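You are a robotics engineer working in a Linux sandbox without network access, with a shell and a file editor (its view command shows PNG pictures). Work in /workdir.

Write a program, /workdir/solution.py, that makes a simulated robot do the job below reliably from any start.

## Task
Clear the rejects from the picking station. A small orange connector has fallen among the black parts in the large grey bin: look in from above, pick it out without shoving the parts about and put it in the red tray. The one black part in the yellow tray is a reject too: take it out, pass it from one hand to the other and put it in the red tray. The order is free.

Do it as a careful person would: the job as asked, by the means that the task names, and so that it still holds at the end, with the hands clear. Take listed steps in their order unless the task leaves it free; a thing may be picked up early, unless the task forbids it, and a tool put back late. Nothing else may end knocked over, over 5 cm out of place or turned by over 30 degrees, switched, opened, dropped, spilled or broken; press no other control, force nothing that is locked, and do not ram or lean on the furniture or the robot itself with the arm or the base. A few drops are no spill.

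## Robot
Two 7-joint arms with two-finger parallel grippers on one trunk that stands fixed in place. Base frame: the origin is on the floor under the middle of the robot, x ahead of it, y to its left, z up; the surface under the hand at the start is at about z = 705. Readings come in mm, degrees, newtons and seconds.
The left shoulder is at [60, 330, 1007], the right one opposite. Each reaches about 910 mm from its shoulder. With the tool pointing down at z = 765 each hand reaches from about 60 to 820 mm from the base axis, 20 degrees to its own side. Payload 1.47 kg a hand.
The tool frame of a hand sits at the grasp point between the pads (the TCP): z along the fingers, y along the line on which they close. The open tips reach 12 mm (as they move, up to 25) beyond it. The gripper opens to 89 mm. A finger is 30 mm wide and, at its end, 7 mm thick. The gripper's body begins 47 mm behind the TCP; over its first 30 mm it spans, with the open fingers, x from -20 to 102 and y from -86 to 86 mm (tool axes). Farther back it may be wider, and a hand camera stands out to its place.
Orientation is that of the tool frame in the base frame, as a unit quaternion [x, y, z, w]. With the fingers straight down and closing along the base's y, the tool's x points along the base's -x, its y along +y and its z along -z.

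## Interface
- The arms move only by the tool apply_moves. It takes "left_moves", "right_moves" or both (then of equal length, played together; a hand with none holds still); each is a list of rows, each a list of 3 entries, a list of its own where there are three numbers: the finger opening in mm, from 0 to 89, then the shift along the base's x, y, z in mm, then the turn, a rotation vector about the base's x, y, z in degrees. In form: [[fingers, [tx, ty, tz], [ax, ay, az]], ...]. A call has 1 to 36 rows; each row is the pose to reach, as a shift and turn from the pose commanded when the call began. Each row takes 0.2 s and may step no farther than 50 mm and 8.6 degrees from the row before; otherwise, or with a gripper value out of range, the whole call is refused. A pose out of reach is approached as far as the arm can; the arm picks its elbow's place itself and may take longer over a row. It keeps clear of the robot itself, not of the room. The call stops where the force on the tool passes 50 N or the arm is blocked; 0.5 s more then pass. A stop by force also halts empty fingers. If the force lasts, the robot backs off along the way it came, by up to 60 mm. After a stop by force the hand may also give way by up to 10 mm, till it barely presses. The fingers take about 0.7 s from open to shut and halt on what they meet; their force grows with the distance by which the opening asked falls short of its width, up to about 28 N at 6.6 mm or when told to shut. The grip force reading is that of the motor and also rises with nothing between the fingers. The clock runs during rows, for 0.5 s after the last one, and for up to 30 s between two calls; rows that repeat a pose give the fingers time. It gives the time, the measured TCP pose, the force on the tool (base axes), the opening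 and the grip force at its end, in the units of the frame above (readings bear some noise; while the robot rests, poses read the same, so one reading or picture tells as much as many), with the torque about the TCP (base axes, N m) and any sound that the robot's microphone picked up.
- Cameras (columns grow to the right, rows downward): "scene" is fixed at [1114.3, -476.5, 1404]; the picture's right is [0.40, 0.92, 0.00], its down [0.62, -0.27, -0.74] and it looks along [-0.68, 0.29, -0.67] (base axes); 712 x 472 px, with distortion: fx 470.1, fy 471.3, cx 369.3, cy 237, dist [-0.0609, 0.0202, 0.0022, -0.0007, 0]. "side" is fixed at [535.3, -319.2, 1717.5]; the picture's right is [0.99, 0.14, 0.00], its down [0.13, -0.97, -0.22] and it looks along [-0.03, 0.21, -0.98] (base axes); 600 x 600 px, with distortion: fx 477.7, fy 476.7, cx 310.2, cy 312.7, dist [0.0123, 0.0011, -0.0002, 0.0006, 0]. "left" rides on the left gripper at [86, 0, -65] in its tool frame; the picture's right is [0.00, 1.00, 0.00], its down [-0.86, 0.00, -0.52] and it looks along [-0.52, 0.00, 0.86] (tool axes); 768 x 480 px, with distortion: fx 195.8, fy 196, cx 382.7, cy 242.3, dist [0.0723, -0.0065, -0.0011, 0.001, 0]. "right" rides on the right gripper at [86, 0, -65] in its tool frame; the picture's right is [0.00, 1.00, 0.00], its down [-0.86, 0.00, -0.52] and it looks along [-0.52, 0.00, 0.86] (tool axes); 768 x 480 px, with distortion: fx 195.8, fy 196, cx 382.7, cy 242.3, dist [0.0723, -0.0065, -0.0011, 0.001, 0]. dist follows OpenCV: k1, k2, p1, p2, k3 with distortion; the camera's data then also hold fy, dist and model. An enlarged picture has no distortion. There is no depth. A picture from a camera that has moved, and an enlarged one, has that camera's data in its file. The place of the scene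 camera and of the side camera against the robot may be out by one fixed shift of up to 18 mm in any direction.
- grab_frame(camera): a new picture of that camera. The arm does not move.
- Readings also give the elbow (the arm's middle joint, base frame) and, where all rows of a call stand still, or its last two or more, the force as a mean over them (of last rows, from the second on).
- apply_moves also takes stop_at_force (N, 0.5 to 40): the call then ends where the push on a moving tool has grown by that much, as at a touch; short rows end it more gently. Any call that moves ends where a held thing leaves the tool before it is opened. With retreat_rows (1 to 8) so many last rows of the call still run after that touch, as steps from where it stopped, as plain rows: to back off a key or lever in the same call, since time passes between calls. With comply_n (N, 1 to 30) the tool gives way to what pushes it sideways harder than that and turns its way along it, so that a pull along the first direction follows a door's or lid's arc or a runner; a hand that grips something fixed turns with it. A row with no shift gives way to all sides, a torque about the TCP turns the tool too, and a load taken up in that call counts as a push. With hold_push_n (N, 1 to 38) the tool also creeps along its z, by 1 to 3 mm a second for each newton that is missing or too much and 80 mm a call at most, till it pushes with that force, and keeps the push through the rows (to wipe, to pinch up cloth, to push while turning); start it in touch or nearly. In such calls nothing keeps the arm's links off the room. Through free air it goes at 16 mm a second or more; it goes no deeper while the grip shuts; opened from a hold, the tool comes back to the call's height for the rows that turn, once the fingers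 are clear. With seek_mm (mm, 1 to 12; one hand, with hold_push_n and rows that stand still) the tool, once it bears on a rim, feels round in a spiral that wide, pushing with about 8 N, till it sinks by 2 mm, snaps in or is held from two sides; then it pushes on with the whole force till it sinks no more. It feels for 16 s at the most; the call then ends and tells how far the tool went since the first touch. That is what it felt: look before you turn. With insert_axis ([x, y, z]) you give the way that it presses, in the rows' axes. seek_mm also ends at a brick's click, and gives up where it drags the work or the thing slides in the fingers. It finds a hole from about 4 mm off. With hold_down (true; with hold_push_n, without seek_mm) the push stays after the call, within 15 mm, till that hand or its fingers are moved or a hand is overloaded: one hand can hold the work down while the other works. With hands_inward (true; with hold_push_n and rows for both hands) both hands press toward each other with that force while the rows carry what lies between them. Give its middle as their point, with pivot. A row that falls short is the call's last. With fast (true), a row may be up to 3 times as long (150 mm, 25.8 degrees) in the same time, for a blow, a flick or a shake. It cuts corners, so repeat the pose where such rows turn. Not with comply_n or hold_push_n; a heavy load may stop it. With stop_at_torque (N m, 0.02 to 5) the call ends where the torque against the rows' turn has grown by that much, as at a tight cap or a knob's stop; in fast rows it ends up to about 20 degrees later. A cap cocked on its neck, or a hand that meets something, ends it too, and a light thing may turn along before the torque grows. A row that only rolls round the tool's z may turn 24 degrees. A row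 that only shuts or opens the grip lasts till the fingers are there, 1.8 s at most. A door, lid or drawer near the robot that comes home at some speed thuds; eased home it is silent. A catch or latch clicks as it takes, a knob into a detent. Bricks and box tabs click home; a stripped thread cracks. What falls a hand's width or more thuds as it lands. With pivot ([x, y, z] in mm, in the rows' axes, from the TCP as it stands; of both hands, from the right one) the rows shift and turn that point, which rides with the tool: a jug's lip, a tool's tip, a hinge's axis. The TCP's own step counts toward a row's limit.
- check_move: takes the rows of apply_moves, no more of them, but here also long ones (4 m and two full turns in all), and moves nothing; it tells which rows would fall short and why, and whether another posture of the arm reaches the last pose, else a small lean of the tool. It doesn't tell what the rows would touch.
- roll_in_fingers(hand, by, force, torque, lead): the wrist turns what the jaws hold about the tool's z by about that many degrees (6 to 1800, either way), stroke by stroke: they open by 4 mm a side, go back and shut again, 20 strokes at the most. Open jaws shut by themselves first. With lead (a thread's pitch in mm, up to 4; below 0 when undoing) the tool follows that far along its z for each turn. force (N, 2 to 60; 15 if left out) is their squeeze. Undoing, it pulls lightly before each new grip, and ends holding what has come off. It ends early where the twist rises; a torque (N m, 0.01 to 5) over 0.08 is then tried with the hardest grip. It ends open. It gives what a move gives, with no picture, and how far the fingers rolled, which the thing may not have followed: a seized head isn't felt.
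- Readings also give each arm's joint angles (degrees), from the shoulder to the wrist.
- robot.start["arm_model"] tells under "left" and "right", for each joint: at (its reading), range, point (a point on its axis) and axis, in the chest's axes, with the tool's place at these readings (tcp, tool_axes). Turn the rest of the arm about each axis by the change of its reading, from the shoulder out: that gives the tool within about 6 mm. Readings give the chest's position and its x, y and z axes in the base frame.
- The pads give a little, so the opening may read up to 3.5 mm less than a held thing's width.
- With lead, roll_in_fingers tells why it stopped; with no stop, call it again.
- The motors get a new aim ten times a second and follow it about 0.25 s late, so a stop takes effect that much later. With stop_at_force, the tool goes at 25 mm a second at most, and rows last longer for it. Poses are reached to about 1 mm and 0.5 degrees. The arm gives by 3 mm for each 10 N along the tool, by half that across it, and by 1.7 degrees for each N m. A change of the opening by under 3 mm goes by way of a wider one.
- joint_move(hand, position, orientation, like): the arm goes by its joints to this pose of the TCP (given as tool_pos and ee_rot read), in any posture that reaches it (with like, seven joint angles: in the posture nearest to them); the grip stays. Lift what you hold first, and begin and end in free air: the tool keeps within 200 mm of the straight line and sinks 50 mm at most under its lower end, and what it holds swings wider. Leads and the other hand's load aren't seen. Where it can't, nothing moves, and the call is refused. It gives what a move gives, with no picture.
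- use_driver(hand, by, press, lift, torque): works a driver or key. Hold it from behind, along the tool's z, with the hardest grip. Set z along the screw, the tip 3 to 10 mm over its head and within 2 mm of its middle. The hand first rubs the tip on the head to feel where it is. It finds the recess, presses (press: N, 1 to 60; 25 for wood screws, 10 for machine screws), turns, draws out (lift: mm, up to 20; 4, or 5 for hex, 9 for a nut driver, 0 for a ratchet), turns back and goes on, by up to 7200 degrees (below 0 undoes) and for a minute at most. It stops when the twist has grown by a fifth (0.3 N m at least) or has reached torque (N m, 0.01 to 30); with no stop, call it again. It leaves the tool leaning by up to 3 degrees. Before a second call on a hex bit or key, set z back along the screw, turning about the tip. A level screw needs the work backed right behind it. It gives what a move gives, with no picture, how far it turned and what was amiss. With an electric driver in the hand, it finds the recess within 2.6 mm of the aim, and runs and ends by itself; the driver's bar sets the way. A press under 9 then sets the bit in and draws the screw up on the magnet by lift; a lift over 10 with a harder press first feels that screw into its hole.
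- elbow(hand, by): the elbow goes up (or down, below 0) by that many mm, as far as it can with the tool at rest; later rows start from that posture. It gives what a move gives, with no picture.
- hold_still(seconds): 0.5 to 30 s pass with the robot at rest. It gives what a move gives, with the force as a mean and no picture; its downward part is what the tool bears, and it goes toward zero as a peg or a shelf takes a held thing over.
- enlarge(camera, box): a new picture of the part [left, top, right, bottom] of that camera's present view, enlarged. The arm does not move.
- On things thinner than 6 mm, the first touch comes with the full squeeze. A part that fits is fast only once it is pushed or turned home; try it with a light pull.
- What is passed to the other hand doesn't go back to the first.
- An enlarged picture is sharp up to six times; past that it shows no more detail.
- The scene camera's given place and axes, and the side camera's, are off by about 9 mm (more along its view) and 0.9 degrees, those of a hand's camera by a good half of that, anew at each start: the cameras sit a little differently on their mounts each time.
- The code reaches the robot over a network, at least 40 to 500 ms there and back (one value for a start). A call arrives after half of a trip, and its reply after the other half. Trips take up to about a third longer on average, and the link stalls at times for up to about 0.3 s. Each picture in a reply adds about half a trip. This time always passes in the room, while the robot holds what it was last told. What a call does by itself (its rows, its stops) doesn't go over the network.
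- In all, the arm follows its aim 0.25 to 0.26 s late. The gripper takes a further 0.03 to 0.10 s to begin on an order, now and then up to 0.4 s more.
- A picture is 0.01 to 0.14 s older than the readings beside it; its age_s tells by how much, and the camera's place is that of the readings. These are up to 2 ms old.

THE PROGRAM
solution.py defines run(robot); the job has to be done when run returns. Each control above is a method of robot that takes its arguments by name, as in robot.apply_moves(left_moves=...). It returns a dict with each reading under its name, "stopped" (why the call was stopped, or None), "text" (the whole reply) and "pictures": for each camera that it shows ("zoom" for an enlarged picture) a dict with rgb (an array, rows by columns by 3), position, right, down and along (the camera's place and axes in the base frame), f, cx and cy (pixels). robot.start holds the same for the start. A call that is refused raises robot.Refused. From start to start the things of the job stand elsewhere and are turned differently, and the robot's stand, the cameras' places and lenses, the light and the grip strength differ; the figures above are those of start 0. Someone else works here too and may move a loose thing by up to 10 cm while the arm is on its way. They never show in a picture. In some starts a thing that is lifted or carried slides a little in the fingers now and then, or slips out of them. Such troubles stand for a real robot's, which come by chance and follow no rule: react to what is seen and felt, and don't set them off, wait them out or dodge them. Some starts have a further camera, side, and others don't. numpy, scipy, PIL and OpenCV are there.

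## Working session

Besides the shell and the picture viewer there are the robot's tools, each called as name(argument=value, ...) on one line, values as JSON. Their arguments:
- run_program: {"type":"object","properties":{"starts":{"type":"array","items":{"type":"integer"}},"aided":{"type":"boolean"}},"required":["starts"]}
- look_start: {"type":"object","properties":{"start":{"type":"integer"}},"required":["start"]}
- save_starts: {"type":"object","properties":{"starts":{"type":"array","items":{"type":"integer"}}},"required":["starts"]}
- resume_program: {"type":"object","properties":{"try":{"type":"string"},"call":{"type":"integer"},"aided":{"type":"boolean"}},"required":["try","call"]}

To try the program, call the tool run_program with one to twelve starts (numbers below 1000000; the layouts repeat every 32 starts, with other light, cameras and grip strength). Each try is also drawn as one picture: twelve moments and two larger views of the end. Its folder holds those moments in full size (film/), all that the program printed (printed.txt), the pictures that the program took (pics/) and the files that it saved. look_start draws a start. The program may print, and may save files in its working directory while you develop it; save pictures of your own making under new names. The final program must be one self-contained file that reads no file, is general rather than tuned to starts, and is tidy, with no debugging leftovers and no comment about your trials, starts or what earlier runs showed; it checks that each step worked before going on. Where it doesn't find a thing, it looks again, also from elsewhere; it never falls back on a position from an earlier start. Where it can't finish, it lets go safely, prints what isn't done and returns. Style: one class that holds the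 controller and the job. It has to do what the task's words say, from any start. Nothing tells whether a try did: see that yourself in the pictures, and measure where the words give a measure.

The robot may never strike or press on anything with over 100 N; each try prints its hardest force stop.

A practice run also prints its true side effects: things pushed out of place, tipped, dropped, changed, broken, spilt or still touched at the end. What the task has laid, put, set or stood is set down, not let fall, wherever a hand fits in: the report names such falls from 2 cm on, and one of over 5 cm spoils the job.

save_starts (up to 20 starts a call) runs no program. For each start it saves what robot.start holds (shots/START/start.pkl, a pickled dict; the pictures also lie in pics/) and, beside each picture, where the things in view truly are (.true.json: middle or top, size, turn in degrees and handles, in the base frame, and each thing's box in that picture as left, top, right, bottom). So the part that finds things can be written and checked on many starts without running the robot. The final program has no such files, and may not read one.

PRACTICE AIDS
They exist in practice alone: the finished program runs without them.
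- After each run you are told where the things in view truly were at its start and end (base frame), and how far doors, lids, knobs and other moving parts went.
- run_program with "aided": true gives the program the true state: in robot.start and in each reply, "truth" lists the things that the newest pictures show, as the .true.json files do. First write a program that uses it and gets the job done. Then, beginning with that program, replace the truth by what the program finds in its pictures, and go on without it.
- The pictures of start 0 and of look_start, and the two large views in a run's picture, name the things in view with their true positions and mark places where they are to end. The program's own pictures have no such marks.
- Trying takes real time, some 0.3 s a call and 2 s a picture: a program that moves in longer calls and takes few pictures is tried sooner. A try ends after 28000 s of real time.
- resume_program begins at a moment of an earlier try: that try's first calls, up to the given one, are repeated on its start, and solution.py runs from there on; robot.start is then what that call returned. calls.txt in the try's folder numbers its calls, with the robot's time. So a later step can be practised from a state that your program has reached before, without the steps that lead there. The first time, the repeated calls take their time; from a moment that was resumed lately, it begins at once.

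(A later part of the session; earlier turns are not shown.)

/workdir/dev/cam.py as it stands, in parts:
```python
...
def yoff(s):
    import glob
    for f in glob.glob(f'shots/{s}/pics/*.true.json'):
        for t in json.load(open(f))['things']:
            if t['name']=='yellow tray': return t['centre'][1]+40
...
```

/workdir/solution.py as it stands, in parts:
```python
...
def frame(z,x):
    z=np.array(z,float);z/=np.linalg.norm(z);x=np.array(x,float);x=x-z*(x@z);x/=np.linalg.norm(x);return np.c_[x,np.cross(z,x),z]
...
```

View /workdir/dev/m2.png

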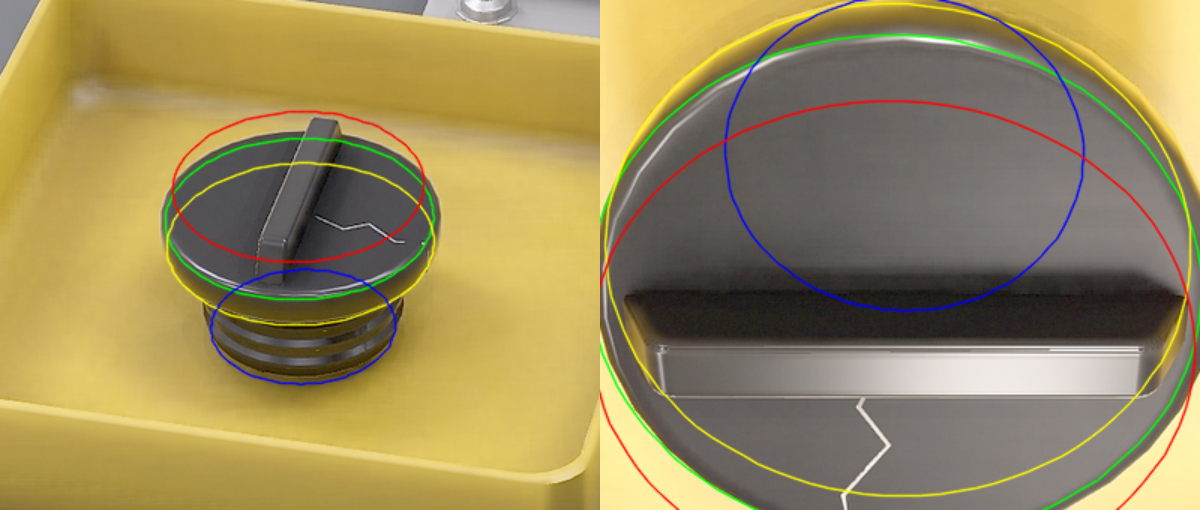

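```bash
cd /workdir; cat > core.py <<'E'
"""Clear the rejects from the picking station.

Lengths are in mm, angles in degrees, forces in N. Poses are 4 x 4 matrices in the base frame.
"""
import itertools
from types import SimpleNamespace

import cv2
import numpy as np
from scipy.ndimage import map_coordinates
from scipy.optimize import least_squares, minimize
from scipy.spatial.transform import Rotation

X, Y, Z = np.eye(3)

# The robot.
OPEN, SHUT = 89.0, 0.0
CAMERA_PLACE = np.array([86.0, 0.0, -65.0])
CAMERA_AXES = np.array([[0, 1, 0], [-0.856, 0, -0.5171], [-0.5171, 0, 0.856]])
UPPER_ARM, FOREARM, WRIST_OFFSET, WRIST_TO_TCP = 297.7, 351.2, 76.0, 247.0
MAX_REACH, MAX_ROLL = 643.0, 145.0

# Sizes of the things at the station.
TABLE = 705.0
TRAY_HALF, TRAY_HEIGHT, TRAY_WALL, TRAY_FLOOR = 80.0, 35.0, 3.5, 4.0
BIN_HALF, BIN_LENGTH, BIN_HEIGHT = 280.0, 600.0, 240.0
WIDTH = {"connector": 30.0, "part": 60.0}
HUES = {"red": (-15, 7.5), "connector": (7.5, 29), "yellow": (31, 66), "blue": (-160, -115)}

HOVER = 60.0
ATTEMPTS = 6


class RejectClearer:
    """The controller and the job. A step that goes wrong raises RuntimeError and is tried anew."""

    def __init__(self, robot):
        self.robot = robot
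        self.state = dict(robot.start)
        self.opening = {"left": OPEN, "right": OPEN}
        self.mount = {"left": np.zeros(3), "right": np.zeros(3)}
        self.held = {"left": None, "right": None}
        self.bin = None
        self.trays = {}
        self.last_seen = {}
        self.passed = False

    def note(self, *a):
        pass

    # ---------------------------------------------------------------- geometry

    @staticmethod
    def unit(vector):
        return vector / max(np.linalg.norm(vector), 1e-9)

    @staticmethod
    def pose(place=(0, 0, 0), turn=(0, 0, 0)):
        """The pose with this origin and rotation vector."""
        pose = np.eye(4)
        pose[:3, :3] = Rotation.from_rotvec(np.array(turn, float), degrees=True).as_matrix()
        pose[:3, 3] = place
        return pose

    def aimed(self, place, along, camera_side):
        """The tool pose whose fingers point along one direction, with the camera toward another."""
        pose, along = self.pose(place), self.unit(np.array(along, float))
        across = self.unit(np.cross(along, camera_side))
        pose[:3, :3] = np.c_[np.cross(across, along), across, along]
        return pose

    @staticmethod
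    def apply(pose, points):
        return np.asarray(points, float) @ pose[:3, :3].T + pose[:3, 3]

    @staticmethod
    def gap(a, b):
        """The distance and the angle between two poses."""
        turn = Rotation.from_matrix(a[:3, :3].T @ b[:3, :3]).magnitude()
        return np.linalg.norm(a[:3, 3] - b[:3, 3]), np.degrees(turn)

    @staticmethod
    def grid(*axes):
        return np.array(list(itertools.product(*axes)), float)

    def shape(self, kind):
        """Points whose convex hull is the thing.

        The origin is the middle of the connector's orange body (x along it), of the part's flange
        (z toward its rib) or of a tray's underside.
        """
        def ring(radius, height, count):
            angles = np.linspace(0, 2 * np.pi, count, endpoint=False)
            return np.c_[radius * np.cos(angles), radius * np.sin(angles), np.full(count, height)]

        if kind == "part":
            return np.r_[ring(29.5, 3.5, 32), ring(30.3, 0, 32), ring(29.5, -3.5, 32),
                         ring(21, -27.5, 24), self.grid((-23, 23), (-3, 3), (12.5,))]
        if kind == "connector":
            ball = [self.unit(v) for v in self.grid(*[(-1, 0, 1)] * 3) if v.any()]
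            corners = self.grid((-25, 25), (-10, 10), (-10, 10))
            return (corners[:, None] + 5 * np.array(ball)).reshape(-1, 3)
        long, short = (100 if kind == "blue" else TRAY_HALF) - 10, TRAY_HALF - 10
        corners = self.grid((-long, long), (-short, short), (0, TRAY_HEIGHT))
        return (corners[:, None] + ring(10, 0, 16)).reshape(-1, 3)

    def bulk(self, kind):
        """Balls (x, y, z, radius) round the thing; the connector's dark end may be on either side."""
        if kind == "part":
            return np.c_[self.shape(kind)[::2], np.ones(len(self.shape(kind)[::2]))]
        return self.grid(np.linspace(-50, 50, 9), (-10, 10), (-10, 10), (5,))

    # ---------------------------------------------------------------- reach and clearance

    @staticmethod
    def tip(opening):
        """How far the finger tips reach beyond the TCP."""
        return float(np.interp(opening, (0, 30, 45, 60, 75, 89), (25, 24.3, 23, 20.7, 17, 12)))

    def posture(self, hand, tool):
        """The elbow-up arm at a tool pose: its stretch, wrist roll (joint 7), elbow and wrist."""
        model = self.robot.start["arm_model"][hand]
        shoulder = np.add(model["point"][0], self.robot.start["chest position"])
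        along, hub = tool[:3, 2], self.apply(tool, -WRIST_TO_TCP * Z)
        forearm = hub - shoulder - 300 * Z
        for _ in range(4):
            outward = self.unit(forearm - along * (forearm @ along))
            wrist = hub - WRIST_OFFSET * outward
            stretch, line = np.linalg.norm(wrist - shoulder), self.unit(wrist - shoulder)
            foot = (stretch ** 2 + UPPER_ARM ** 2 - FOREARM ** 2) / (2 * stretch)
            up = self.unit(Z - line * line[2])
            elbow = shoulder + foot * line + np.sqrt(max(UPPER_ARM ** 2 - foot ** 2, 0)) * up
            forearm = wrist - elbow - 77.5 * up
        roll = np.degrees(np.arctan2(np.cross(outward, tool[:3, 0]) @ along, outward @ tool[:3, 0]))
        return SimpleNamespace(stretch=stretch, roll=roll, elbow=elbow, wrist=wrist)

    def hand_balls(self, hand, opening):
        """Balls (x, y, z, radius) in the tool frame that cover the hand and what it holds."""
        tip, half = self.tip(opening), opening / 2
        side = np.r_[self.grid((-11.5, 0, 11.5), (half + 3.5,), tip - np.arange(3.5, 40, 8), (3.5,)),
                     self.grid((0,), (half + 6,), (tip - 20, tip - 30), (6,)),
                     [[0, half + 12, tip - 54, 16], [0, half + 27, -60, 16], [0, 58, -85, 16],
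                      [0, 25, -68, 22], [0, 15, -100, 36]]]
        middle = [[0, 0, -68, 22], [-42, 0, -92, 24], [-42, 0, -118, 24], [92, 0, -76, 28],
                  [65, 0, -115, 15], *([0, 0, -depth, 43] for depth in (140, 180, 220, 255))]
        balls = np.r_[side, side * [1, -1, 1, 1], middle]
        if self.held[hand]:
            load = self.bulk(self.held[hand].kind)
            balls = np.r_[balls, np.c_[self.apply(self.held[hand].pose, load[:, :3]), load[:, 3]]]
        return balls

    def obstacles(self):
        """Boxes (base-to-box transform, low corner, high corner): bin, frame posts, tray walls."""
        boxes = []
        if self.bin is not None:
            top, half, inverse = BIN_HEIGHT + 6, BIN_HALF, np.linalg.inv(self.bin)
            boxes += [(inverse, low, high) for low, high in (
                ((-12, -half - 12, 0), (30, half + 12, top)),
                ((0, half - 30, 0), (BIN_LENGTH, half + 12, top)),
                ((0, -half - 12, 0), (BIN_LENGTH, 30 - half, top)),
                ((-138, half + 95, 0), (-42, half + 190, 1500)),
                ((-215, half + 95, 0), (0, half + 500, 80)),
                ((70, -half - 220, 0), (400, -half - 100, 1500)))]
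        for colour, tray in self.trays.items():
            outer, inverse = self.shape(colour).max(0), np.linalg.inv(tray)
            for axis, sign in itertools.product((0, 1), (-1, 1)):
                low, high = outer * [-1, -1, 0], outer.copy()
                low[axis], high[axis] = sorted(sign * (outer[axis] - np.array([0, TRAY_WALL])))
                boxes.append((inverse, low, high))
        return boxes

    def clearance(self, hand, tools, opening, litter=()):
        """The least room that the hand, its load and the forearm have at these tool poses."""
        local, balls = self.hand_balls(hand, opening), []
        for tool in tools:
            arm = self.posture(hand, tool)
            if arm.stretch > MAX_REACH:
                return MAX_REACH - arm.stretch - 50
            balls += [np.c_[self.apply(tool, local[:, :3]), local[:, 3]],
                      np.c_[np.linspace(arm.wrist, arm.elbow, 6), np.full(6, 50)]]
        centres, radii = np.concatenate(balls)[:, :3], np.concatenate(balls)[:, 3]
        room = np.inf
        for inverse, low, high in self.obstacles():
            inside = self.apply(inverse, centres)
            beyond = np.maximum(low - inside, inside - high)
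            distance = np.linalg.norm(np.maximum(beyond, 0), axis=1) + np.minimum(beyond.max(1), 0)
            room = min(room, (distance - radii).min())
        if len(litter):
            room = min(room, (np.linalg.norm(centres[:, None] - litter, axis=2) - radii[:, None]).min())
        return room

    def strain(self, hand, tool):
        """A cost for poses near the arm's limits."""
        arm = self.posture(hand, tool)
        return (abs(arm.roll) / 40 + max(abs(arm.roll) - MAX_ROLL, 0) * 10
                + max(arm.stretch - MAX_REACH + 12, 0) / 2)

    def in_bin(self, point):
        x, y, _ = self.apply(np.linalg.inv(self.bin), point)
        return 0 < x < BIN_LENGTH and abs(y) < BIN_HALF

    # ---------------------------------------------------------------- motion

    def call(self, control, **arguments):
        try:
            reply = getattr(self.robot, control)(**arguments)
        except self.robot.Refused as refusal:
            raise RuntimeError(f"{control} was refused: {refusal}") from refusal
        self.state.update(reply)
        return reply

    def tool(self, hand):
        turn = Rotation.from_quat(self.state[hand + "_ee_rot"]).as_rotvec(degrees=True)
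        return self.pose(self.state[hand + "_tool_pos"], turn)

    def width(self, hand):
        return self.state[hand + "_grip_width"]

    def path(self, hand, start, goal, step):
        """Poses from start to goal, eased at both ends, rolling the wrist the way that it can go."""
        axis = np.cross(start[:3, 2], goal[:3, 2])
        swing = self.unit(axis) * np.degrees(np.arctan2(np.linalg.norm(axis), start[:3, 2] @ goal[:3, 2]))
        rest = (self.pose(turn=swing) @ start)[:3, :3].T @ goal[:3, :3]
        roll = np.degrees(np.arctan2(rest[1, 0], rest[0, 0]))
        wanted = self.posture(hand, goal).roll - self.posture(hand, start).roll
        if np.allclose(start, self.tool(hand)):
            wanted = self.posture(hand, goal).roll - self.wrist_roll(hand)
        roll += 360 * round((wanted - roll) / 360)
        shift = goal[:3, 3] - start[:3, 3]
        count = max(np.linalg.norm(shift) / step, np.hypot(roll, np.linalg.norm(swing)) / 8, 1)
        speeds = np.r_[0.3, 0.7, np.ones(max(int(np.ceil(count)) - 2, 0)), 0.7, 0.3]
        poses = []
        for share in np.cumsum(speeds) / speeds.sum():
            pose = self.pose(turn=swing * share) @ start @ self.pose(turn=roll * share * Z)
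            pose[:3, 3] = start[:3, 3] + shift * share
            poses.append(pose)
        return poses

    def wrist_roll(self, hand):
        """The reading of joint 7, counted about the tool's z."""
        model = self.robot.start["arm_model"][hand]
        return self.state[hand + "_joint angles"][6] * np.sign(np.dot(model["axis"][6], model["tool_axes"][2]))

    def rows(self, hand, origin, poses):
        turns = [Rotation.from_matrix(pose[:3, :3] @ origin[:3, :3].T) for pose in poses]
        return {hand + "_moves": [[self.opening[hand], (pose - origin)[:3, 3].tolist(),
                                   turn.as_rotvec(degrees=True).tolist()] for pose, turn in zip(poses, turns)]}

    def move(self, hand, goal, step=35.0, touch=None):
        """Go straight to a pose. With touch, stop at that force and tell whether it came."""
        origin = self.tool(hand)
        poses = self.path(hand, origin, goal, step) + [goal] * 2
        options = {"stop_at_force": touch} if touch else {}
        while poses:
            count = 36 if self.gap(origin, goal)[1] < 10 else 20
            leg, poses = poses[:count], poses[count:]
            stopped = self.call("apply_moves", **self.rows(hand, origin, leg), **options)["stopped"]
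            self.check_load(hand)
            if stopped and touch:
                return True
            if stopped:
                raise RuntimeError(f"the {hand} arm was stopped: {stopped}")
            origin = leg[-1]
        distance, angle = self.gap(self.tool(hand), goal)
        if distance > 8 or angle > 4:
            raise RuntimeError(f"the {hand} hand fell short by {distance:.0f} mm and {angle:.0f} degrees")
        return False

    def grip(self, hand, opening):
        self.opening[hand] = float(np.clip(opening, SHUT, OPEN))
        self.call("apply_moves", **self.rows(hand, np.eye(4), [np.eye(4)] * 3))
        return self.width(hand)

    def check_load(self, hand):
        load = self.held[hand]
        if load and self.width(hand) < load.width / 2:
            self.last_seen[load.kind] = self.tool(hand)[:3, 3]
            self.held[hand] = None
            raise RuntimeError(f"the {load.kind} slipped out of the {hand} hand")

    def over_bin(self, point, sideways=0.0):
        """A tool pose above the rim from which the hand camera looks straight down near the point."""
        x, y, _ = self.apply(np.linalg.inv(self.bin), point)
        place = [np.clip(x - 75, 40, 90), np.clip(y + sideways, 90 - BIN_HALF, BIN_HALF - 90), BIN_HEIGHT + 65]
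        return self.bin @ self.aimed(place, [0.5, 0, -0.866], X)

    def travel(self, hand, goal):
        """Go to a pose by the shortest of a few routes that keeps clear of the bin and the posts."""
        start, opening = self.tool(hand), self.width(hand)

        def ways_out(tool):
            place = tool[:3, 3]
            if self.in_bin(place):
                return [[], [self.over_bin(place)]]
            raised = self.pose(max(TABLE + BIN_HEIGHT + 75 - place[2], 0) * Z) @ tool
            back = self.pose(min(self.bin[0, 3] - 300 - place[0], 0) * X)
            return [[], [back @ self.pose(20 * Z) @ tool], [raised], [back @ raised]]

        routes = [[start, *out, *back, goal] for out in ways_out(start) for back in ways_out(goal)]
        routes.sort(key=lambda route: sum(self.gap(a, b)[0] + 30 for a, b in zip(route, route[1:])))
        enough = min(20, self.clearance(hand, [start, goal], opening) - 2)
        for route in routes:
            poses = [pose for a, b in zip(route, route[1:]) for pose in self.path(hand, a, b, 20)]
            if self.clearance(hand, poses, opening) >= enough:
                for pose in route[1:]:
                    self.move(hand, pose)
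                return
        raise RuntimeError(f"the {hand} hand has no clear way")

    def park(self, hand):
        side = 1 if hand == "left" else -1
        self.travel(hand, self.aimed([380, -130 + 330 * side, 1020], -Z, [0.5, -0.5 - 0.5 * side, 0]))

    # ---------------------------------------------------------------- pictures

    def develop(self, camera, picture):
        """A picture as a view: doubled in size, free of distortion and colour cast."""
        rgb = picture["rgb"].astype(np.float32) / 255
        high, low = rgb.max(2), rgb.min(2)
        grey = rgb[(high > 0.2) & (high < 0.9) & (high - low < 0.3 * high)]
        if len(grey) > 1000:
            rgb /= np.median(grey / grey.mean(1, keepdims=True), axis=0)
        f, cx, cy = picture["f"], picture["cx"], picture["cy"]
        lens = np.array([[f, 0, cx], [0, picture.get("fy", f), cy], [0, 0, 1]])
        ideal = np.array([[2 * f, 0, 2 * cx], [0, 2 * f, 2 * cy], [0, 0, 1]])
        rows, columns = rgb.shape[:2]
        u, v = cv2.initUndistortRectifyMap(lens, np.array(picture.get("dist", np.zeros(5)), float), None,
                                           ideal, (2 * columns, 2 * rows), cv2.CV_32FC1)
        rgb = np.maximum(cv2.remap(rgb, u, v, cv2.INTER_CUBIC, borderMode=cv2.BORDER_REPLICATE), 0)
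        hue, saturation, value = cv2.split(cv2.cvtColor(cv2.GaussianBlur(rgb, (0, 0), 1), cv2.COLOR_RGB2HSV))
        view = SimpleNamespace(
            camera=camera, hue=(hue + 180) % 360 - 180, saturation=saturation, value=value,
            f=2 * f, centre=ideal[:2, 2], axes=np.array([picture[k] for k in ("right", "down", "along")], float),
            place=np.array(picture["position"], float),
            clear=((u > 1) & (u < columns - 2) & (v > 1) & (v < rows - 2)).astype(np.uint8))
        if camera in self.mount:
            view.tool = np.eye(4)
            view.tool[:3, :3] = view.axes.T @ CAMERA_AXES
            view.tool[:3, 3] = view.place - view.tool[:3, :3] @ CAMERA_PLACE
            view.place = view.place + self.mount[camera] @ view.axes
            self.mask_hand(view)
        return view

    def mask_hand(self, view):
        """Mark the pixels behind the camera's own fingers and what they hold as not clear."""
        half, tip = self.width(view.camera) / 2, self.tip(self.width(view.camera))
        pieces = [self.grid((-21, 21), (-55, 55), (-64, -45))]
        for sign in (-1, 1):
            pieces += [self.grid((-16, 16), sign * np.array([half - 1, half + 9]), (tip + 1, -40)),
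                       self.grid((-10, 10), sign * np.array([half, half + 14]), (tip - 8, -40)),
                       self.grid((-18, 18), sign * np.array([half - 3, half + 45]), (tip - 42, -64))]
        view.clear_of_hand = view.clear.copy()
        for piece in pieces:
            cv2.fillConvexPoly(view.clear_of_hand, self.outline(view, self.apply(view.tool, piece)), 0)
        view.clear = view.clear_of_hand.copy()
        load = self.held[view.camera]
        if load:
            points = self.apply(view.tool @ load.pose, self.bulk(load.kind)[:, :3] * 1.3)
            cv2.fillConvexPoly(view.clear, self.outline(view, points), 0)

    def snap(self, camera):
        return self.call("grab_frame", camera=camera)["pictures"][camera]

    def look(self, camera):
        return self.develop(camera, self.snap(camera))

    @staticmethod
    def project(view, points):
        local = (points - view.place) @ view.axes.T
        return view.centre + view.f * local[..., :2] / np.maximum(local[..., 2:], 1)

    def outline(self, view, points):
        return cv2.convexHull(np.round(self.project(view, points)).astype(np.int32))

    @staticmethod
    def at_height(view, pixels, height):
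        """Where the rays of these pixels meet a level plane."""
        pixels = np.atleast_2d(pixels)
        rays = np.c_[(pixels - view.centre) / view.f, np.ones(len(pixels))] @ view.axes
        return view.place + rays * ((height - view.place[2]) / np.minimum(rays[:, 2:], -1e-3))

    @staticmethod
    def sample(image, pixels, outside=np.nan):
        return map_coordinates(image, [pixels[..., 1], pixels[..., 0]], order=1, cval=outside, output=float)

    def calibrate(self, hand, pictures):
        """Find how the hand camera sits on its mount from the outline of the open fingers."""
        edges = [((11, 44.5, 11.5), (-11, 44.5, 11.5), Z, 12), ((-14.5, 44.5, 7.5), (-14.5, 44.5, -24), -X, 16),
                 ((14.5, 51.5, 8.5), (14.5, 51.5, -24), Y, 16), ((14.5, 47, 11), (14.5, 50, 11), Z, 4)]
        self.mount[hand] = np.zeros(3)
        views = [self.develop(hand, picture) for picture in pictures]
        eye = SimpleNamespace(place=CAMERA_PLACE, axes=CAMERA_AXES, f=views[0].f, centre=views[0].centre)
        points, normals = [], []
        for (a, b, outward, count), mirror in itertools.product(edges, np.array([[1, 1, 1], [1, -1, 1]])):
            first, last, beside = self.project(eye, np.array([a, b, a + outward]) * mirror)
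            normal = self.unit((last - first)[::-1] * [1, -1])
            points += list(np.linspace(a, b, count) * mirror)
            normals += [normal * np.sign(normal @ (beside - first))] * count
        points, normals = np.array(points), np.array(normals)
        images = [np.log(view.value + 0.03) for view in views]

        def contrast(shifts, spread):
            pixels = self.project(eye, points - (shifts @ CAMERA_AXES)[..., None, :])
            steps = [self.sample(image, pixels + spread * normals, 0) - self.sample(image, pixels - spread * normals, 0)
                     for image in images]
            return np.tanh(2.5 * np.array(steps)).mean(axis=(0, -1))

        shifts = self.grid(range(-14, 15), range(-14, 15), range(-28, 29, 2))
        best = shifts[contrast(shifts, 4).argmax()]
        result = minimize(lambda shift: -contrast(shift, 2), best, method="Nelder-Mead",
                          options={"initial_simplex": best + np.r_[[np.zeros(3)], np.eye(3)], "xatol": 0.05})
        self.note("mount", hand, result.x, -result.fun)
        self.mount[hand] = result.x
        return -result.fun > 0.3

    # ---------------------------------------------------------------- finding things

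    def find_bin(self, views):
        """Fit the bright top of the bin's rim, near side and both flanks, to the views."""
        along, across = np.linspace(30, 250, 12), np.linspace(30 - BIN_HALF, BIN_HALF - 30, 24)
        rim = np.r_[self.grid((0,), across, (BIN_HEIGHT,)), self.grid(along, (-BIN_HALF, BIN_HALF), (BIN_HEIGHT,))]
        normals = np.where(rim[:, :1] == 0, X, Y)
        images = [np.where(view.clear, np.log(view.value + 0.03), np.nan) for view in views]

        def ridge(places, yaw):
            turned = self.apply(self.pose(TABLE * Z, yaw * Z), rim + 11 * np.array([-normals, 0 * normals, normals]))
            points, total = turned[:, None] + np.c_[places, np.zeros(len(places))][:, None], 0
            for view, image in zip(views, images):
                before, on, after = self.sample(image, self.project(view, points))
                total = total + np.nan_to_num(np.tanh(3 * (on - before)) + np.tanh(3 * (on - after))).mean(1)
            return total / len(views)

        places = self.grid(range(560, 860, 4), range(-520, -60, 5))
        scores = {yaw: ridge(places, yaw) for yaw in range(-8, 9, 2)}
        yaw = max(scores, key=lambda key: scores[key].max())
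        best = np.r_[places[scores[yaw].argmax()], yaw]
        result = minimize(lambda x: -ridge(x[None, :2], x[2])[0], best, method="Nelder-Mead",
                          options={"initial_simplex": best + np.r_[[np.zeros(3)], np.diag([3, 3, 1])], "xatol": 0.1})
        self.note("bin", result.x, -result.fun)
        if -result.fun > 0.35:
            self.bin = self.pose([*result.x[:2], TABLE], result.x[2] * Z)
        return -result.fun > 0.35

    def colour_mask(self, view, kind):
        if kind != "part":
            low, high = HUES[kind]
            return (view.hue > low) & (view.hue < high) & (view.saturation > 0.36) & (view.value > 0.12)
        grey = (view.saturation < 0.3) & (view.clear > 0)
        mask = (view.value < 0.6 * np.median(view.value[grey])) & ((view.saturation < 0.45) | (view.value < 0.08))
        for colour in ("yellow", "red"):
            for blob in self.blobs(view, self.colour_mask(view, colour), 4000):
                inside = cv2.fillConvexPoly(np.zeros_like(view.clear), cv2.convexHull(blob), 1)
                mask |= (cv2.erode(inside, np.ones((7, 7))) > 0) & (view.saturation < 0.3)
        return mask

    @staticmethod
    def blobs(view, mask, least_area):
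        """The outlines of the mask's patches, largest first."""
        mask = cv2.morphologyEx(mask.astype(np.uint8) & view.clear, cv2.MORPH_OPEN, np.ones((3, 3)))
        outlines = cv2.findContours(mask, cv2.RETR_EXTERNAL, cv2.CHAIN_APPROX_NONE)[0]
        return sorted((o for o in outlines if cv2.contourArea(o) > least_area), key=cv2.contourArea, reverse=True)

    def rim_pixels(self, view, blob):
        """The pixels of a patch's outline that lie on its convex hull and touch nothing that may hide it."""
        pixels = blob[::max(len(blob) // 150, 1), 0].astype(float)
        on_hull = self.beyond(cv2.convexHull(blob)[:, 0].astype(float), pixels) > -2
        free = self.sample(cv2.erode(view.clear, np.ones((9, 9))), pixels, 0) > 0.5
        return pixels[on_hull & free]

    @staticmethod
    def beyond(corners, pixels):
        """How far each pixel lies outside the convex hull of the corners."""
        hull = corners[cv2.convexHull(corners.astype(np.float32), returnPoints=False)[:, 0]]
        normals = (np.roll(hull, -1, axis=0) - hull)[:, ::-1] * [1, -1]
        normals /= np.maximum(np.linalg.norm(normals, axis=1, keepdims=True), 1e-9)
        return (pixels @ normals.T - (hull * normals).sum(1)).max(1)

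    def misfit(self, kind, pose, sightings):
        """The distances in mm between the outlines seen and those of the thing at this pose."""
        points = self.apply(pose, self.shapes[kind])
        return np.concatenate([(self.beyond(self.project(view, points), pixels) + 0.5)
                               * ((pose[:3, 3] - view.place) @ view.axes[2]) / view.f for view, pixels in sightings])

    def fit(self, kind, guess, sightings, slack):
        """Fit a pose to outlines. slack is the expected error of the guess: shift, then turn."""
        def moved(change):
            pose = self.pose(turn=change[3:]) @ guess
            pose[:3, 3] = guess[:3, 3] + change[:3]
            return pose

        slack, change = np.array(slack, float), np.zeros(6)
        for scale in (3.0, 0.7):
            def residuals(x):
                errors = self.misfit(kind, moved(x * slack), sightings)
                return np.r_[np.sign(errors) * scale * np.sqrt(np.log1p((errors / scale) ** 2)), 2 * x]
            change = least_squares(residuals, change, max_nfev=25).x
        pose = moved(change * slack)
        return pose, np.minimum(np.abs(self.misfit(kind, pose, sightings)), 5).mean()

    def find_tray(self, colour, view):
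        """Update the tray's pose from a view; tell whether it was seen well enough."""
        for blob in self.blobs(view, self.colour_mask(view, colour), 1500)[:3]:
            flat = self.at_height(view, blob[:, 0], TABLE + 0.7 * TRAY_HEIGHT)[:, :2].astype(np.float32)
            middle, size, yaw = cv2.minAreaRect(flat)
            pixels = self.rim_pixels(view, blob)
            if min(size) < 90 or max(size) > 280 or len(pixels) < 40:
                continue
            guess = self.pose([*middle, TABLE], (yaw + 90 * (size[1] > size[0])) * Z)
            pose, error = self.fit(colour, guess, [(view, pixels)], (40, 40, 0.3, 0.01, 0.01, 30))
            self.note("tray", colour, pose[:3, 3], np.degrees(np.arctan2(pose[1, 0], pose[0, 0])) % 90, error)
            if error < 2.2:
                self.trays[colour] = pose
                return True
        return False

    def sighting(self, kind, view, near, radius):
        """The outline of the thing in a view, the nearest to a point and within a radius of it."""
        scale = view.f / np.linalg.norm(near - view.place)
        least, most = {"connector": (600, 6000), "part": (1100, 9000)}[kind]
        found = []
        for blob in self.blobs(view, self.colour_mask(view, kind), 0.5 * least * scale ** 2):
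            flat = self.at_height(view, blob[:, 0], near[2])
            middle, size, _ = cv2.minAreaRect(flat[:, :2].astype(np.float32))
            distance, pixels = np.linalg.norm(middle - near[:2]), self.rim_pixels(view, blob)
            if distance < radius and least < size[0] * size[1] < most and len(pixels) > 30:
                found.append((distance, pixels))
        return (view, min(found, key=lambda item: item[0])[1]) if found else None

    def estimate(self, kind, sightings):
        """The pose of the connector or the part from its outlines in two or more views."""
        matrix, vector = np.zeros((3, 3)), np.zeros(3)
        for view, pixels in sightings:
            ray = self.unit(self.at_height(view, cv2.minAreaRect(pixels.astype(np.float32))[0], 0)[0] - view.place)
            matrix += np.eye(3) - np.outer(ray, ray)
            vector += (np.eye(3) - np.outer(ray, ray)) @ view.place
        middle = np.linalg.solve(matrix, vector)
        if kind == "connector":
            flat = self.at_height(*sightings[-1], middle[2])[:, :2].astype(np.float32)
            _, size, yaw = cv2.minAreaRect(flat)
            heading = self.pose(middle, (yaw + 90 * (size[1] > size[0])) * Z)
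            guesses = [heading @ self.pose(turn=turn) for turn in ((0, 0, 0), (35, 0, 0), (0, 40, 0), (0, -40, 0))]
        else:
            guesses = [self.pose(middle, yaw * Z) @ self.pose(turn=tilt * X)
                       for tilt, yaws in ((0, (0, 90)), (70, range(0, 360, 60)), (160, range(0, 360, 90))) for yaw in yaws]
        fits = []
        for guess in guesses:
            fits.append(self.fit(kind, guess, sightings, (30, 30, 30, 40, 40, 40)))
            if fits[-1][1] < 0.3:
                break
        return min(fits, key=lambda item: item[1])

    def viewpoint(self, hand, point, height=230.0, sideways=0.0):
        """A clear tool pose from which the hand camera has the point in plain view."""
        if self.in_bin(point):
            return self.over_bin(point, 2 * sideways)
        options = []
        for yaw, back in itertools.product(range(-180, 180, 30), (0, 40, 80)):
            tool = self.pose([*point[:2], TABLE + height - 65], yaw * Z) @ self.aimed([back / 4 - 50, sideways, 0], -Z, X)
            tool[0, 3] -= back
            room = self.clearance(hand, [tool], OPEN)
            options.append((max(30 - room, 0) + self.strain(hand, tool) + back / 20
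                            + self.gap(tool, self.tool(hand))[1] / 25, tool))
        return min(options, key=lambda item: item[0])[1]

    def locate(self, hand, kind):
        """Measure the thing's pose from three places above where it was last seen."""
        near, sightings = self.last_seen[kind], []
        for sideways in (-50, 50, 0):
            self.travel(hand, self.viewpoint(hand, near, 210, sideways))
            sighting = self.sighting(kind, self.look(hand), near, 150)
            if sighting:
                sightings.append(sighting)
        if len(sightings) < 2:
            raise RuntimeError(f"the {kind} is not where it was")
        if not self.in_bin(near):
            for colour in ("yellow", "red"):
                self.find_tray(colour, sightings[-1][0])
        pose, error = self.estimate(kind, sightings)
        self.note("located", kind, pose[:3, 3], pose[:3, 0], pose[:3, 2], error)
        self.last_seen[kind] = pose[:3, 3]
        if error > 1.2:
            raise RuntimeError(f"the views of the {kind} do not agree")
        return pose, sightings

    # ---------------------------------------------------------------- picking, passing, placing

    def grasps(self, kind, pose):
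        """Tool poses that would grip the thing, each with a cost."""
        middle, tip = pose[:3, 3], self.tip(WIDTH[kind])
        if kind == "connector":
            length = pose[:3, 0]
            flank = min((pose[:3, 1], pose[:3, 2]), key=lambda axis: abs(axis[2]))
            down = np.cross(length, flank) * -np.sign(np.cross(length, flank)[2])
            for sign, lean, shift in itertools.product((-1, 1), range(-32, 33, 4), (-10, -5, 0, 5, 10)):
                along = self.pose(turn=lean * flank)[:3, :3] @ down
                place = middle + shift * length + (10 - 12 * abs(np.sin(np.radians(lean)))) * down - tip * along
                yield self.aimed(place, along, sign * length), abs(lean) / 5 + abs(shift) / 5
            return
        axis = pose[:3, 2]
        for yaw in range(-180, 180, 10):
            across = self.pose(turn=yaw * Z)[:3, 0]
            across = self.unit(across - axis * (across @ axis))
            along = -self.unit(Z - across * across[2])
            yield self.aimed(middle + (17 - tip) * along, along, np.cross(across, along)), 60 * abs(across[2])

    def plan_grasp(self, hand, kind, pose):
        """The best grasp: the tool pose, the way in and the opening on the way."""
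        floor = TABLE + TRAY_FLOOR * any(self.in_tray(colour, pose[:3, 3]) for colour in self.trays)
        options = []
        for tool, cost in self.grasps(kind, pose):
            way = -self.unit(Z - tool[:3, 1] * tool[2, 1])
            half, tip = WIDTH[kind] / 2 + 7, self.tip(WIDTH[kind])
            lowest = self.apply(tool, self.grid((-15, 15), (-half, half), (tip,)))[:, 2].min()
            tool = self.pose(way * max(floor + 2 - lowest, 0) / way[2]) @ tool
            for margin in (8, 5, 3):
                opening = WIDTH[kind] + 2 * margin
                room = self.clearance(hand, [self.pose(-back * way) @ tool for back in (0, 15, HOVER)], opening)
                options.append((cost + self.strain(hand, tool) + 2 * max(6 - room, 0) + (8 - margin) * 1.5
                                + max(15 - room, 0) / 5 + self.gap(tool, self.tool(hand))[1] / 60, room, tool, way, opening))
                if room > 6:
                    break
        cost, room, tool, way, opening = min(options, key=lambda item: item[0])
        self.note("grasp", kind, tool[:3, 3], tool[:3, 0], tool[:3, 2], opening, cost, room, vars(self.posture(hand, tool)))
        if room < -2:
            raise RuntimeError(f"the {hand} hand has no room to grip the {kind}")
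        return tool, way, opening

    def in_tray(self, colour, point):
        return np.all(np.abs(self.apply(np.linalg.inv(self.trays[colour]), point)[:2]) < self.shapes[colour].max(0)[:2])

    def pick(self, hand, kind):
        self.grip(hand, OPEN)
        pose, sightings = self.locate(hand, kind)
        tool, way, opening = self.plan_grasp(hand, kind, pose)
        self.opening[hand] = opening
        self.travel(hand, self.pose(-HOVER * way) @ tool)
        close = self.sighting(kind, self.look(hand), pose[:3, 3], 150)
        if not close or np.median(np.abs(self.misfit(kind, pose, [close]))) > 3:
            raise RuntimeError(f"the {kind} has moved")
        refined, error = self.fit(kind, pose, sightings + [close] * 2, (5, 5, 5, 8, 8, 8))
        self.note("refined", kind, refined[:3, 3], refined[:3, 0], refined[:3, 2], error)
        tool = self.pose((refined - pose)[:3, 3]) @ tool
        self.move(hand, self.pose(-38 * way) @ tool, 12, touch=4)
        if self.move(hand, tool, 3, touch=3):
            short = self.gap(self.tool(hand), tool)[0]
            self.note("touch", short)
            self.move(hand, self.pose(-(HOVER if short > 9 else 3) * way) @ self.tool(hand), 10)
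            if short > 9:
                raise RuntimeError(f"the fingers met something beside the {kind}")
        self.take(hand, kind, refined)
        self.look(hand)
        self.move(hand, self.pose(-HOVER * way) @ self.tool(hand), 10)
        self.look(hand)

    def take(self, hand, kind, pose):
        """Shut the fingers on a thing and check that it is between them."""
        width = self.grip(hand, SHUT)
        self.note("gripped", kind, width)
        if width < 0.55 * WIDTH[kind] or width > WIDTH[kind] + 7:
            self.grip(hand, max(width, WIDTH[kind]) + 12)
            self.move(hand, self.tool(hand) @ self.pose(-HOVER * Z), 10)
            raise RuntimeError(f"the {hand} hand missed the {kind}")
        in_hand = np.linalg.inv(self.tool(hand)) @ pose
        self.held[hand] = SimpleNamespace(kind=kind, pose=in_hand, width=width)

    def hand_over(self):
        """Pass the part from the left hand to the right: face to face, the fingers crossed."""
        lean = np.radians(25)
        giver = self.aimed([390, -40, TABLE + 160], -Y, [np.cos(lean), 0, -np.sin(lean)])
        self.travel("left", giver)
        self.look("left")
        load = self.held["left"]
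        extent = self.apply(load.pose, self.shapes["part"])[:, 0]
        middle = [(extent.min() + extent.max()) / 2, 0, load.pose[2, 3] + 4]
        taker = self.tool("left") @ self.pose(middle) @ self.aimed([0, 0, 0], -Z, Y)
        if taker[2, 0] < 0:
            taker = taker @ self.pose(turn=180 * Z)
        self.opening["right"] = OPEN
        self.travel("right", taker @ self.pose(-80 * Z))
        self.look("right")
        self.look("left")
        if self.move("right", taker, 5, touch=5):
            raise RuntimeError("the hands met too early")
        self.look("right")
        self.look("scene")
        self.take("right", "part", self.tool("left") @ load.pose)
        self.held["left"] = None
        self.grip("left", OPEN)
        self.passed = True
        self.move("left", self.tool("left") @ self.pose(-90 * Z), 15)
        self.look("right")

    def litter(self, view):
        """Points of whatever lies in the red tray."""
        reach = np.arange(-TRAY_HALF + 8, TRAY_HALF - 7, 3.0)
        points = self.apply(self.trays["red"], self.grid(reach, reach, (TRAY_FLOOR + 18,)))
        other = (~self.colour_mask(view, "red") & (view.clear > 0)).astype(np.uint8)
        other = cv2.morphologyEx(other, cv2.MORPH_OPEN, np.ones((9, 9)))
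        return points[self.sample(other, self.project(view, points), 0) > 0.5]

    def plan_place(self, hand, litter):
        """The tool pose that sets the load on the red tray's floor with the most room round it."""
        load, tray = self.held[hand], self.trays["red"]
        level = self.aimed([0, 0, 0], -Z, X)
        if load.kind == "connector":
            length = load.pose[:3, 0] * np.sign(load.pose[0, 0])
            level = level @ self.pose(turn=np.clip(np.degrees(np.arcsin(length[2])), -40, 40) * Y)
        half = load.width / 2 + 7
        body = self.apply(level @ load.pose, self.shapes[load.kind])
        tips = self.apply(level, self.grid((-15, 15), (-half, half), (self.tip(load.width),)))
        foot = np.r_[(body.min(0) + body.max(0))[:2] / 2, min(body[:, 2].min(), tips[:, 2].min())]
        spots = self.grid(*[(-36, -30, -20, 0, 20, 30, 36)] * 2)
        if not len(litter):
            spots = [spot for spot in spots if np.abs(spot).max() >= 30]
        litter = np.concatenate([litter[::2] + dz * Z for dz in (-12, 0, 12)])
        options = []
        for spot, yaw in itertools.product(spots, range(0, 360, 45)):
            tool = tray @ self.pose([*spot, TRAY_FLOOR], yaw * Z) @ self.pose(-foot) @ level
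            room = self.clearance(hand, [tool], load.width + 12, litter)
            options.append((self.strain(hand, tool) + 2 * max(8 - room, 0) + max(16 - room, 0) / 2
                            + self.gap(tool, self.tool(hand))[1] / 60, room, tool))
        cost, room, tool = min(options, key=lambda item: item[0])
        self.note("place", load.kind, tool[:3, 3], tool[:3, 0], tool[:3, 2], cost, room, len(litter))
        if room < -4:
            raise RuntimeError("there is no room in the red tray")
        return tool

    def see_red_tray(self, hand):
        self.travel(hand, self.viewpoint(hand, self.trays["red"][:3, 3], 260))
        view = self.look(hand)
        if not self.find_tray("red", view):
            raise RuntimeError("the red tray is not where it was")
        return view

    def place(self, hand):
        load = self.held[hand]
        tool = self.plan_place(hand, self.litter(self.see_red_tray(hand)))
        before = self.trays["red"]
        self.travel(hand, self.pose(HOVER * Z) @ tool)
        self.find_tray("red", self.look(hand))
        if self.gap(before, self.trays["red"])[0] > 7:
            raise RuntimeError("the red tray has moved")
        if not self.move(hand, self.pose(30 * Z) @ tool, 5, touch=3):
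            self.move(hand, self.pose(-8 * Z) @ tool, 2, touch=2.5)
        self.note("set down", self.tool(hand)[2, 3] - tool[2, 3], self.state[hand + "_ft_force"])
        self.last_seen[load.kind] = (self.tool(hand) @ load.pose)[:3, 3]
        self.held[hand] = None
        self.grip(hand, load.width + 12)
        self.move(hand, self.pose(70 * Z) @ self.tool(hand), 10)

    # ---------------------------------------------------------------- the job

    def survey(self):
        """Calibrate both hand cameras and find the bin and the trays."""
        self.shapes = {kind: self.shape(kind) for kind in ("part", *HUES)}
        pictures = {hand: [self.robot.start["pictures"][hand]] for hand in ("left", "right")}
        left = self.tool("left")
        self.move("left", self.pose([min(380 - left[0, 3], 0), 0, 0]) @ left)
        pictures["left"].append(self.snap("left"))
        self.move("left", self.aimed([380, 200, 1020], -Z, [0.5, -1, 0]))
        pictures["left"].append(self.snap("left"))
        self.move("right", self.aimed([450, -320, 1060], -Z, X))
        pictures["right"].append(self.snap("right"))
        self.move("right", self.aimed([560, -320, 1060], [0.5, 0, -0.866], X))
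        pictures["right"].append(self.snap("right"))
        for hand in pictures:
            self.calibrate(hand, pictures[hand])
        views = [self.develop(hand, picture) for hand, picture in
                 [("left", pictures["left"][0]), ("right", pictures["right"][0]), ("right", pictures["right"][2])]]
        self.find_bin(views)
        views = [self.develop("right", pictures["right"][1])] + views
        for colour in ("red", "yellow", "blue"):
            any(self.find_tray(colour, view) for view in views)
        self.last_seen["part"] = self.apply(self.trays["yellow"], 30 * Z)
        near = self.apply(self.bin, [150, 0, 110])
        sighting = self.sighting("connector", views[-1], near, 400)
        self.last_seen["connector"] = self.at_height(sighting[0], sighting[1].mean(0), near[2])[0] if sighting else near

    def retry(self, step, *arguments):
        for _ in range(ATTEMPTS):
            try:
                return step(*arguments)
            except RuntimeError as trouble:
                print("trouble:", trouble)
                if "slipped" in str(trouble):
                    for camera in ("scene", "side", "left", "right"):
                        self.look(camera)
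                    raise
        raise RuntimeError("gave up")

    def run(self):
        self.survey()
        self.retry(self.pick, "right", "connector")
        self.retry(self.place, "right")
        self.park("right")
        self.retry(self.pick, "left", "part")
        self.hand_over()
        self.park("left")
        self.retry(self.place, "right")
        self.see_red_tray("right")
        self.park("right")


def run(robot):
    RejectClearer(robot).run()
E
cat > dev/tail.py <<'E'


# ---- development wrapper
import pickle as _pk, traceback as _tb, time as _tm
np.set_printoptions(precision=2, suppress=True, linewidth=200)
class _Rec:
    def __init__(s, r):
        s.r = r; s.start = r.start; s.Refused = r.Refused; s.log = [('start', {}, r.start)]; s.lines = []
    def __getattr__(s, name):
        def f(**kw):
            out = getattr(s.r, name)(**kw); s.log.append((name, kw, out))
            if out.get('stopped'): s.say('STOP', out['stopped'])
            return out
        return f
    def say(s, *a):
        t = [e[2]['time'] for e in s.log if 'time' in e[2]][-1]
        s.lines.append(f'[{len(s.log)-1} {t:.0f}s] ' + ' '.join(f'{x:.2f}' if isinstance(x, float) else str(x) for x in a))
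def run(robot):
    rec = _Rec(robot); job = RejectClearer(rec); job.note = rec.say
    globals()['print'] = lambda *a: rec.say('PRINT', *a)
    try: job.run()
    except Exception: rec.say(_tb.format_exc()[-900:])
    del globals()['print']
    for e in rec.log:
        for p in e[2].get('pictures', {}).values(): p['png'] = cv2.imencode('.png', p.pop('rgb'))[1]
    _pk.dump(rec.log, open('log.pkl', 'wb')); open('notes.txt', 'w').write('\n'.join(rec.lines) + '\n')
    print([l[:150] for l in rec.lines if 'PRINT' in l or 'Trace' in l][-3:], 'cpu', round(_tm.process_time()))
E
cat > dev/build.sh <<'E'
cd /workdir; cat core.py dev/tail.py > solution.py; python3 -c "import solution"
E
sh dev/build.sh
cat > dev/t11.py <<'E'
import sys,pickle,time; sys.path.insert(0,'.');sys.path.insert(0,'dev')
from core import *
from cam import yoff
np.set_printoptions(precision=1,suppress=True,linewidth=170)
for s in (0,4,17,21):
    st=pickle.load(open(f'shots/{s}/start.pkl','rb'));j=RejectClearer(SimpleNamespace(start=st));j.note=print;j.shapes = {kind: j.shape(kind) for kind in ("part", *HUES)}
    print('==',s,yoff(s),[(round(j.posture(h,j.tool(h)).roll),j.wrist_roll(h),j.posture(h,j.tool(h)).wrist) for h in('left','right')])
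    t=time.time()
    for h in('left','right'): j.calibrate(h,[st['pictures'][h]])
    V=[j.develop(h,st['pictures'][h]) for h in('left','right')];print(time.time()-t);j.find_bin(V);print(time.time()-t)
    for c in('red','yellow','blue'):
        for v in V: j.find_tray(c,v)
    print(time.time()-t)
for h,t in(('left',j.aimed([400,-50,950],-Y,X)),('left',j.aimed([400,-50,950],-Y,Z)),('right',j.aimed([400,-50,950],Y,X)),('right',j.aimed([400,-50,950],Y,Z)),('right',j.aimed([852,-195,818],[.35,.07,-.93],[1,.2,0]))): print(h,vars(j.posture(h,t)))
E
python3 dev/t11.py
```

```text
== 0 0.0 [(141, np.float64(139.7), array([ 403.5,   53.4, 1319.7])), (168, np.float64(160.4), array([ 410.3, -406.7, 1312.7]))]
mount left [-4.2  2.9 11.6] 0.7414985375707852
mount right [-1.6  0.7 -0.4] 0.612407399539125
1.0675675868988037
bin [ 696.3 -286.     0.7] 0.9670080605242046
2.18188214302063
tray red [ 376.9 -270.9  704.9] 62.605665386552445 1.023428941366271
tray red [ 374.7 -272.6  704.9] 62.38082152907531 0.45700124259715486
tray yellow [498.1 -38.6 705.1] 89.29188349397934 1.524020722881022
tray yellow [494.2 -39.1 705. ] 0.16426723501071194 1.1482818291335652
tray blue [ 589.8 -437.   704.9] 0.4577244408069987 2.191934914496306
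tray blue [ 589.9 -441.7  704.9] 0.3836440020356662 1.3794970688477926
3.0620334148406982
== 4 50.0 [(139, np.float64(139.5), array([ 332.6,   89.5, 1317.4])), (-169, np.float64(-138.8), array([ 303.7, -281.1, 1322.8]))]
mount left [ 3.9 -0.9 12. ] 0.6802894210111908
mount right [ 4.5  6.1 15.5] 0.7602520284826192
1.326700210571289
bin [ 697.3 -246.8    0.3] 0.7567678465585294
2.7468419075012207
tray red [ 401.  -254.8  705. ] 84.0042798478554 0.8926859225036486
tray red [ 400.5 -254.4  704.9] 84.22320990401391 0.5835780138841439
tray yellow [498.5   7.6 705.1] 0.07997198082750856 1.4998623395582384
tray yellow [498.2   9.7 705.1] 0.3075277567054968 0.8008781816224259
tray blue [ 592.6 -401.3  704.9] 0.02294874090998178 1.8940789800501534
tray blue [ 590.5 -391.6  704.9] 89.79090683032958 1.7599692893084011
3.043780565261841
== 17 -100.0 [(143, np.float64(138.6), array([ 456.4,   30.7, 1260.2])), (151, np.float64(138.2), array([ 272.5, -447.9, 1227.6]))]
mount left [-5.1  3.7 19.9] 0.7190722395611978
mount right [-0.4 -1.1  3.3] 0.7077688359145405
1.2776298522949219
bin [ 699.3 -390.4    0.5] 0.40930975816136966
2.6891236305236816
tray red [ 350.9 -410.2  705. ] 73.96845014512276 0.23993082576537697
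tray red [ 351.9 -409.6  704.8] 74.11231327438078 0.7561216172209926
tray yellow [ 499.  -139.6  705.1] 89.77286788851147 0.856422344956901
tray yellow [ 502.9 -141.8  705. ] 0.5418281777642022 0.8068374412985244
tray blue [ 587.3 -554.3  705. ] 87.82106490092482 1.853058244638899
tray blue [ 594.4 -546.3  704.8] 0.011563329296393476 1.1482231972402681
2.8620729446411133
== 21 50.0 [(144, np.float64(143.1), array([ 400.5,   78.3, 1265.6])), (-178, np.float64(-144.1), array([ 309.8, -322.4, 1247. ]))]
mount left [-3.8  2.9  0.5] 0.6223540062167827
mount right [ 5.7 -0.3  4.6] 0.7329842074040926
1.2140648365020752
bin [ 702.2 -204.5   -0.5] 0.5179902331004926
2.9861881732940674
tray red [ 381.8 -262.8  705. ] 89.63157358373886 1.0590429542959057
tray red [ 379.6 -264.6  705. ] 89.26593149300203 0.5219003679142057
tray yellow [501.7   9.6 705.2] 89.91523869362825 1.080912210663417
tray yellow [503.8  10.9 705.1] 0.5365214667694289 0.9802954064917788
tray blue [ 594.2 -391.9  704.9] 89.27411622712583 1.7499363131447936
tray blue [ 594.4 -393.9  704.8] 0.6481620507078105 1.0132866512782963
3.2636148929595947
left {'stretch': np.float64(329.26652216527646), 'roll': np.float64(59.34424612756338), 'elbow': array([ 156.1,  287.7, 1285.6]), 'wrist': array([ 361.2,  197. , 1015.4])}
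left {'stretch': np.float64(329.26652216527646), 'roll': np.float64(149.3442461275634), 'elbow': array([ 156.1,  287.7, 1285.6]), 'wrist': array([ 361.2,  197. , 1015.4])}
right {'stretch': np.float64(302.19003681201445), 'roll': np.float64(-58.67593015784238), 'elbow': array([ 145.9, -320.5, 1291.9]), 'wrist': array([ 360.5, -297. , 1014.9])}
right {'stretch': np.float64(302.19003681201445), 'roll': np.float64(-148.67593015784237), 'elbow': array([ 145.9, -320.5, 1291.9]), 'wrist': array([ 360.5, -297. , 1014.9])}
right {'stretch': np.float64(643.9490593490452), 'roll': np.float64(-2.1779365835138176), 'elbow': array([ 350.2, -281.3, 1053.4]), 'wrist': array([ 695.1, -223.4, 1021.4])}
```

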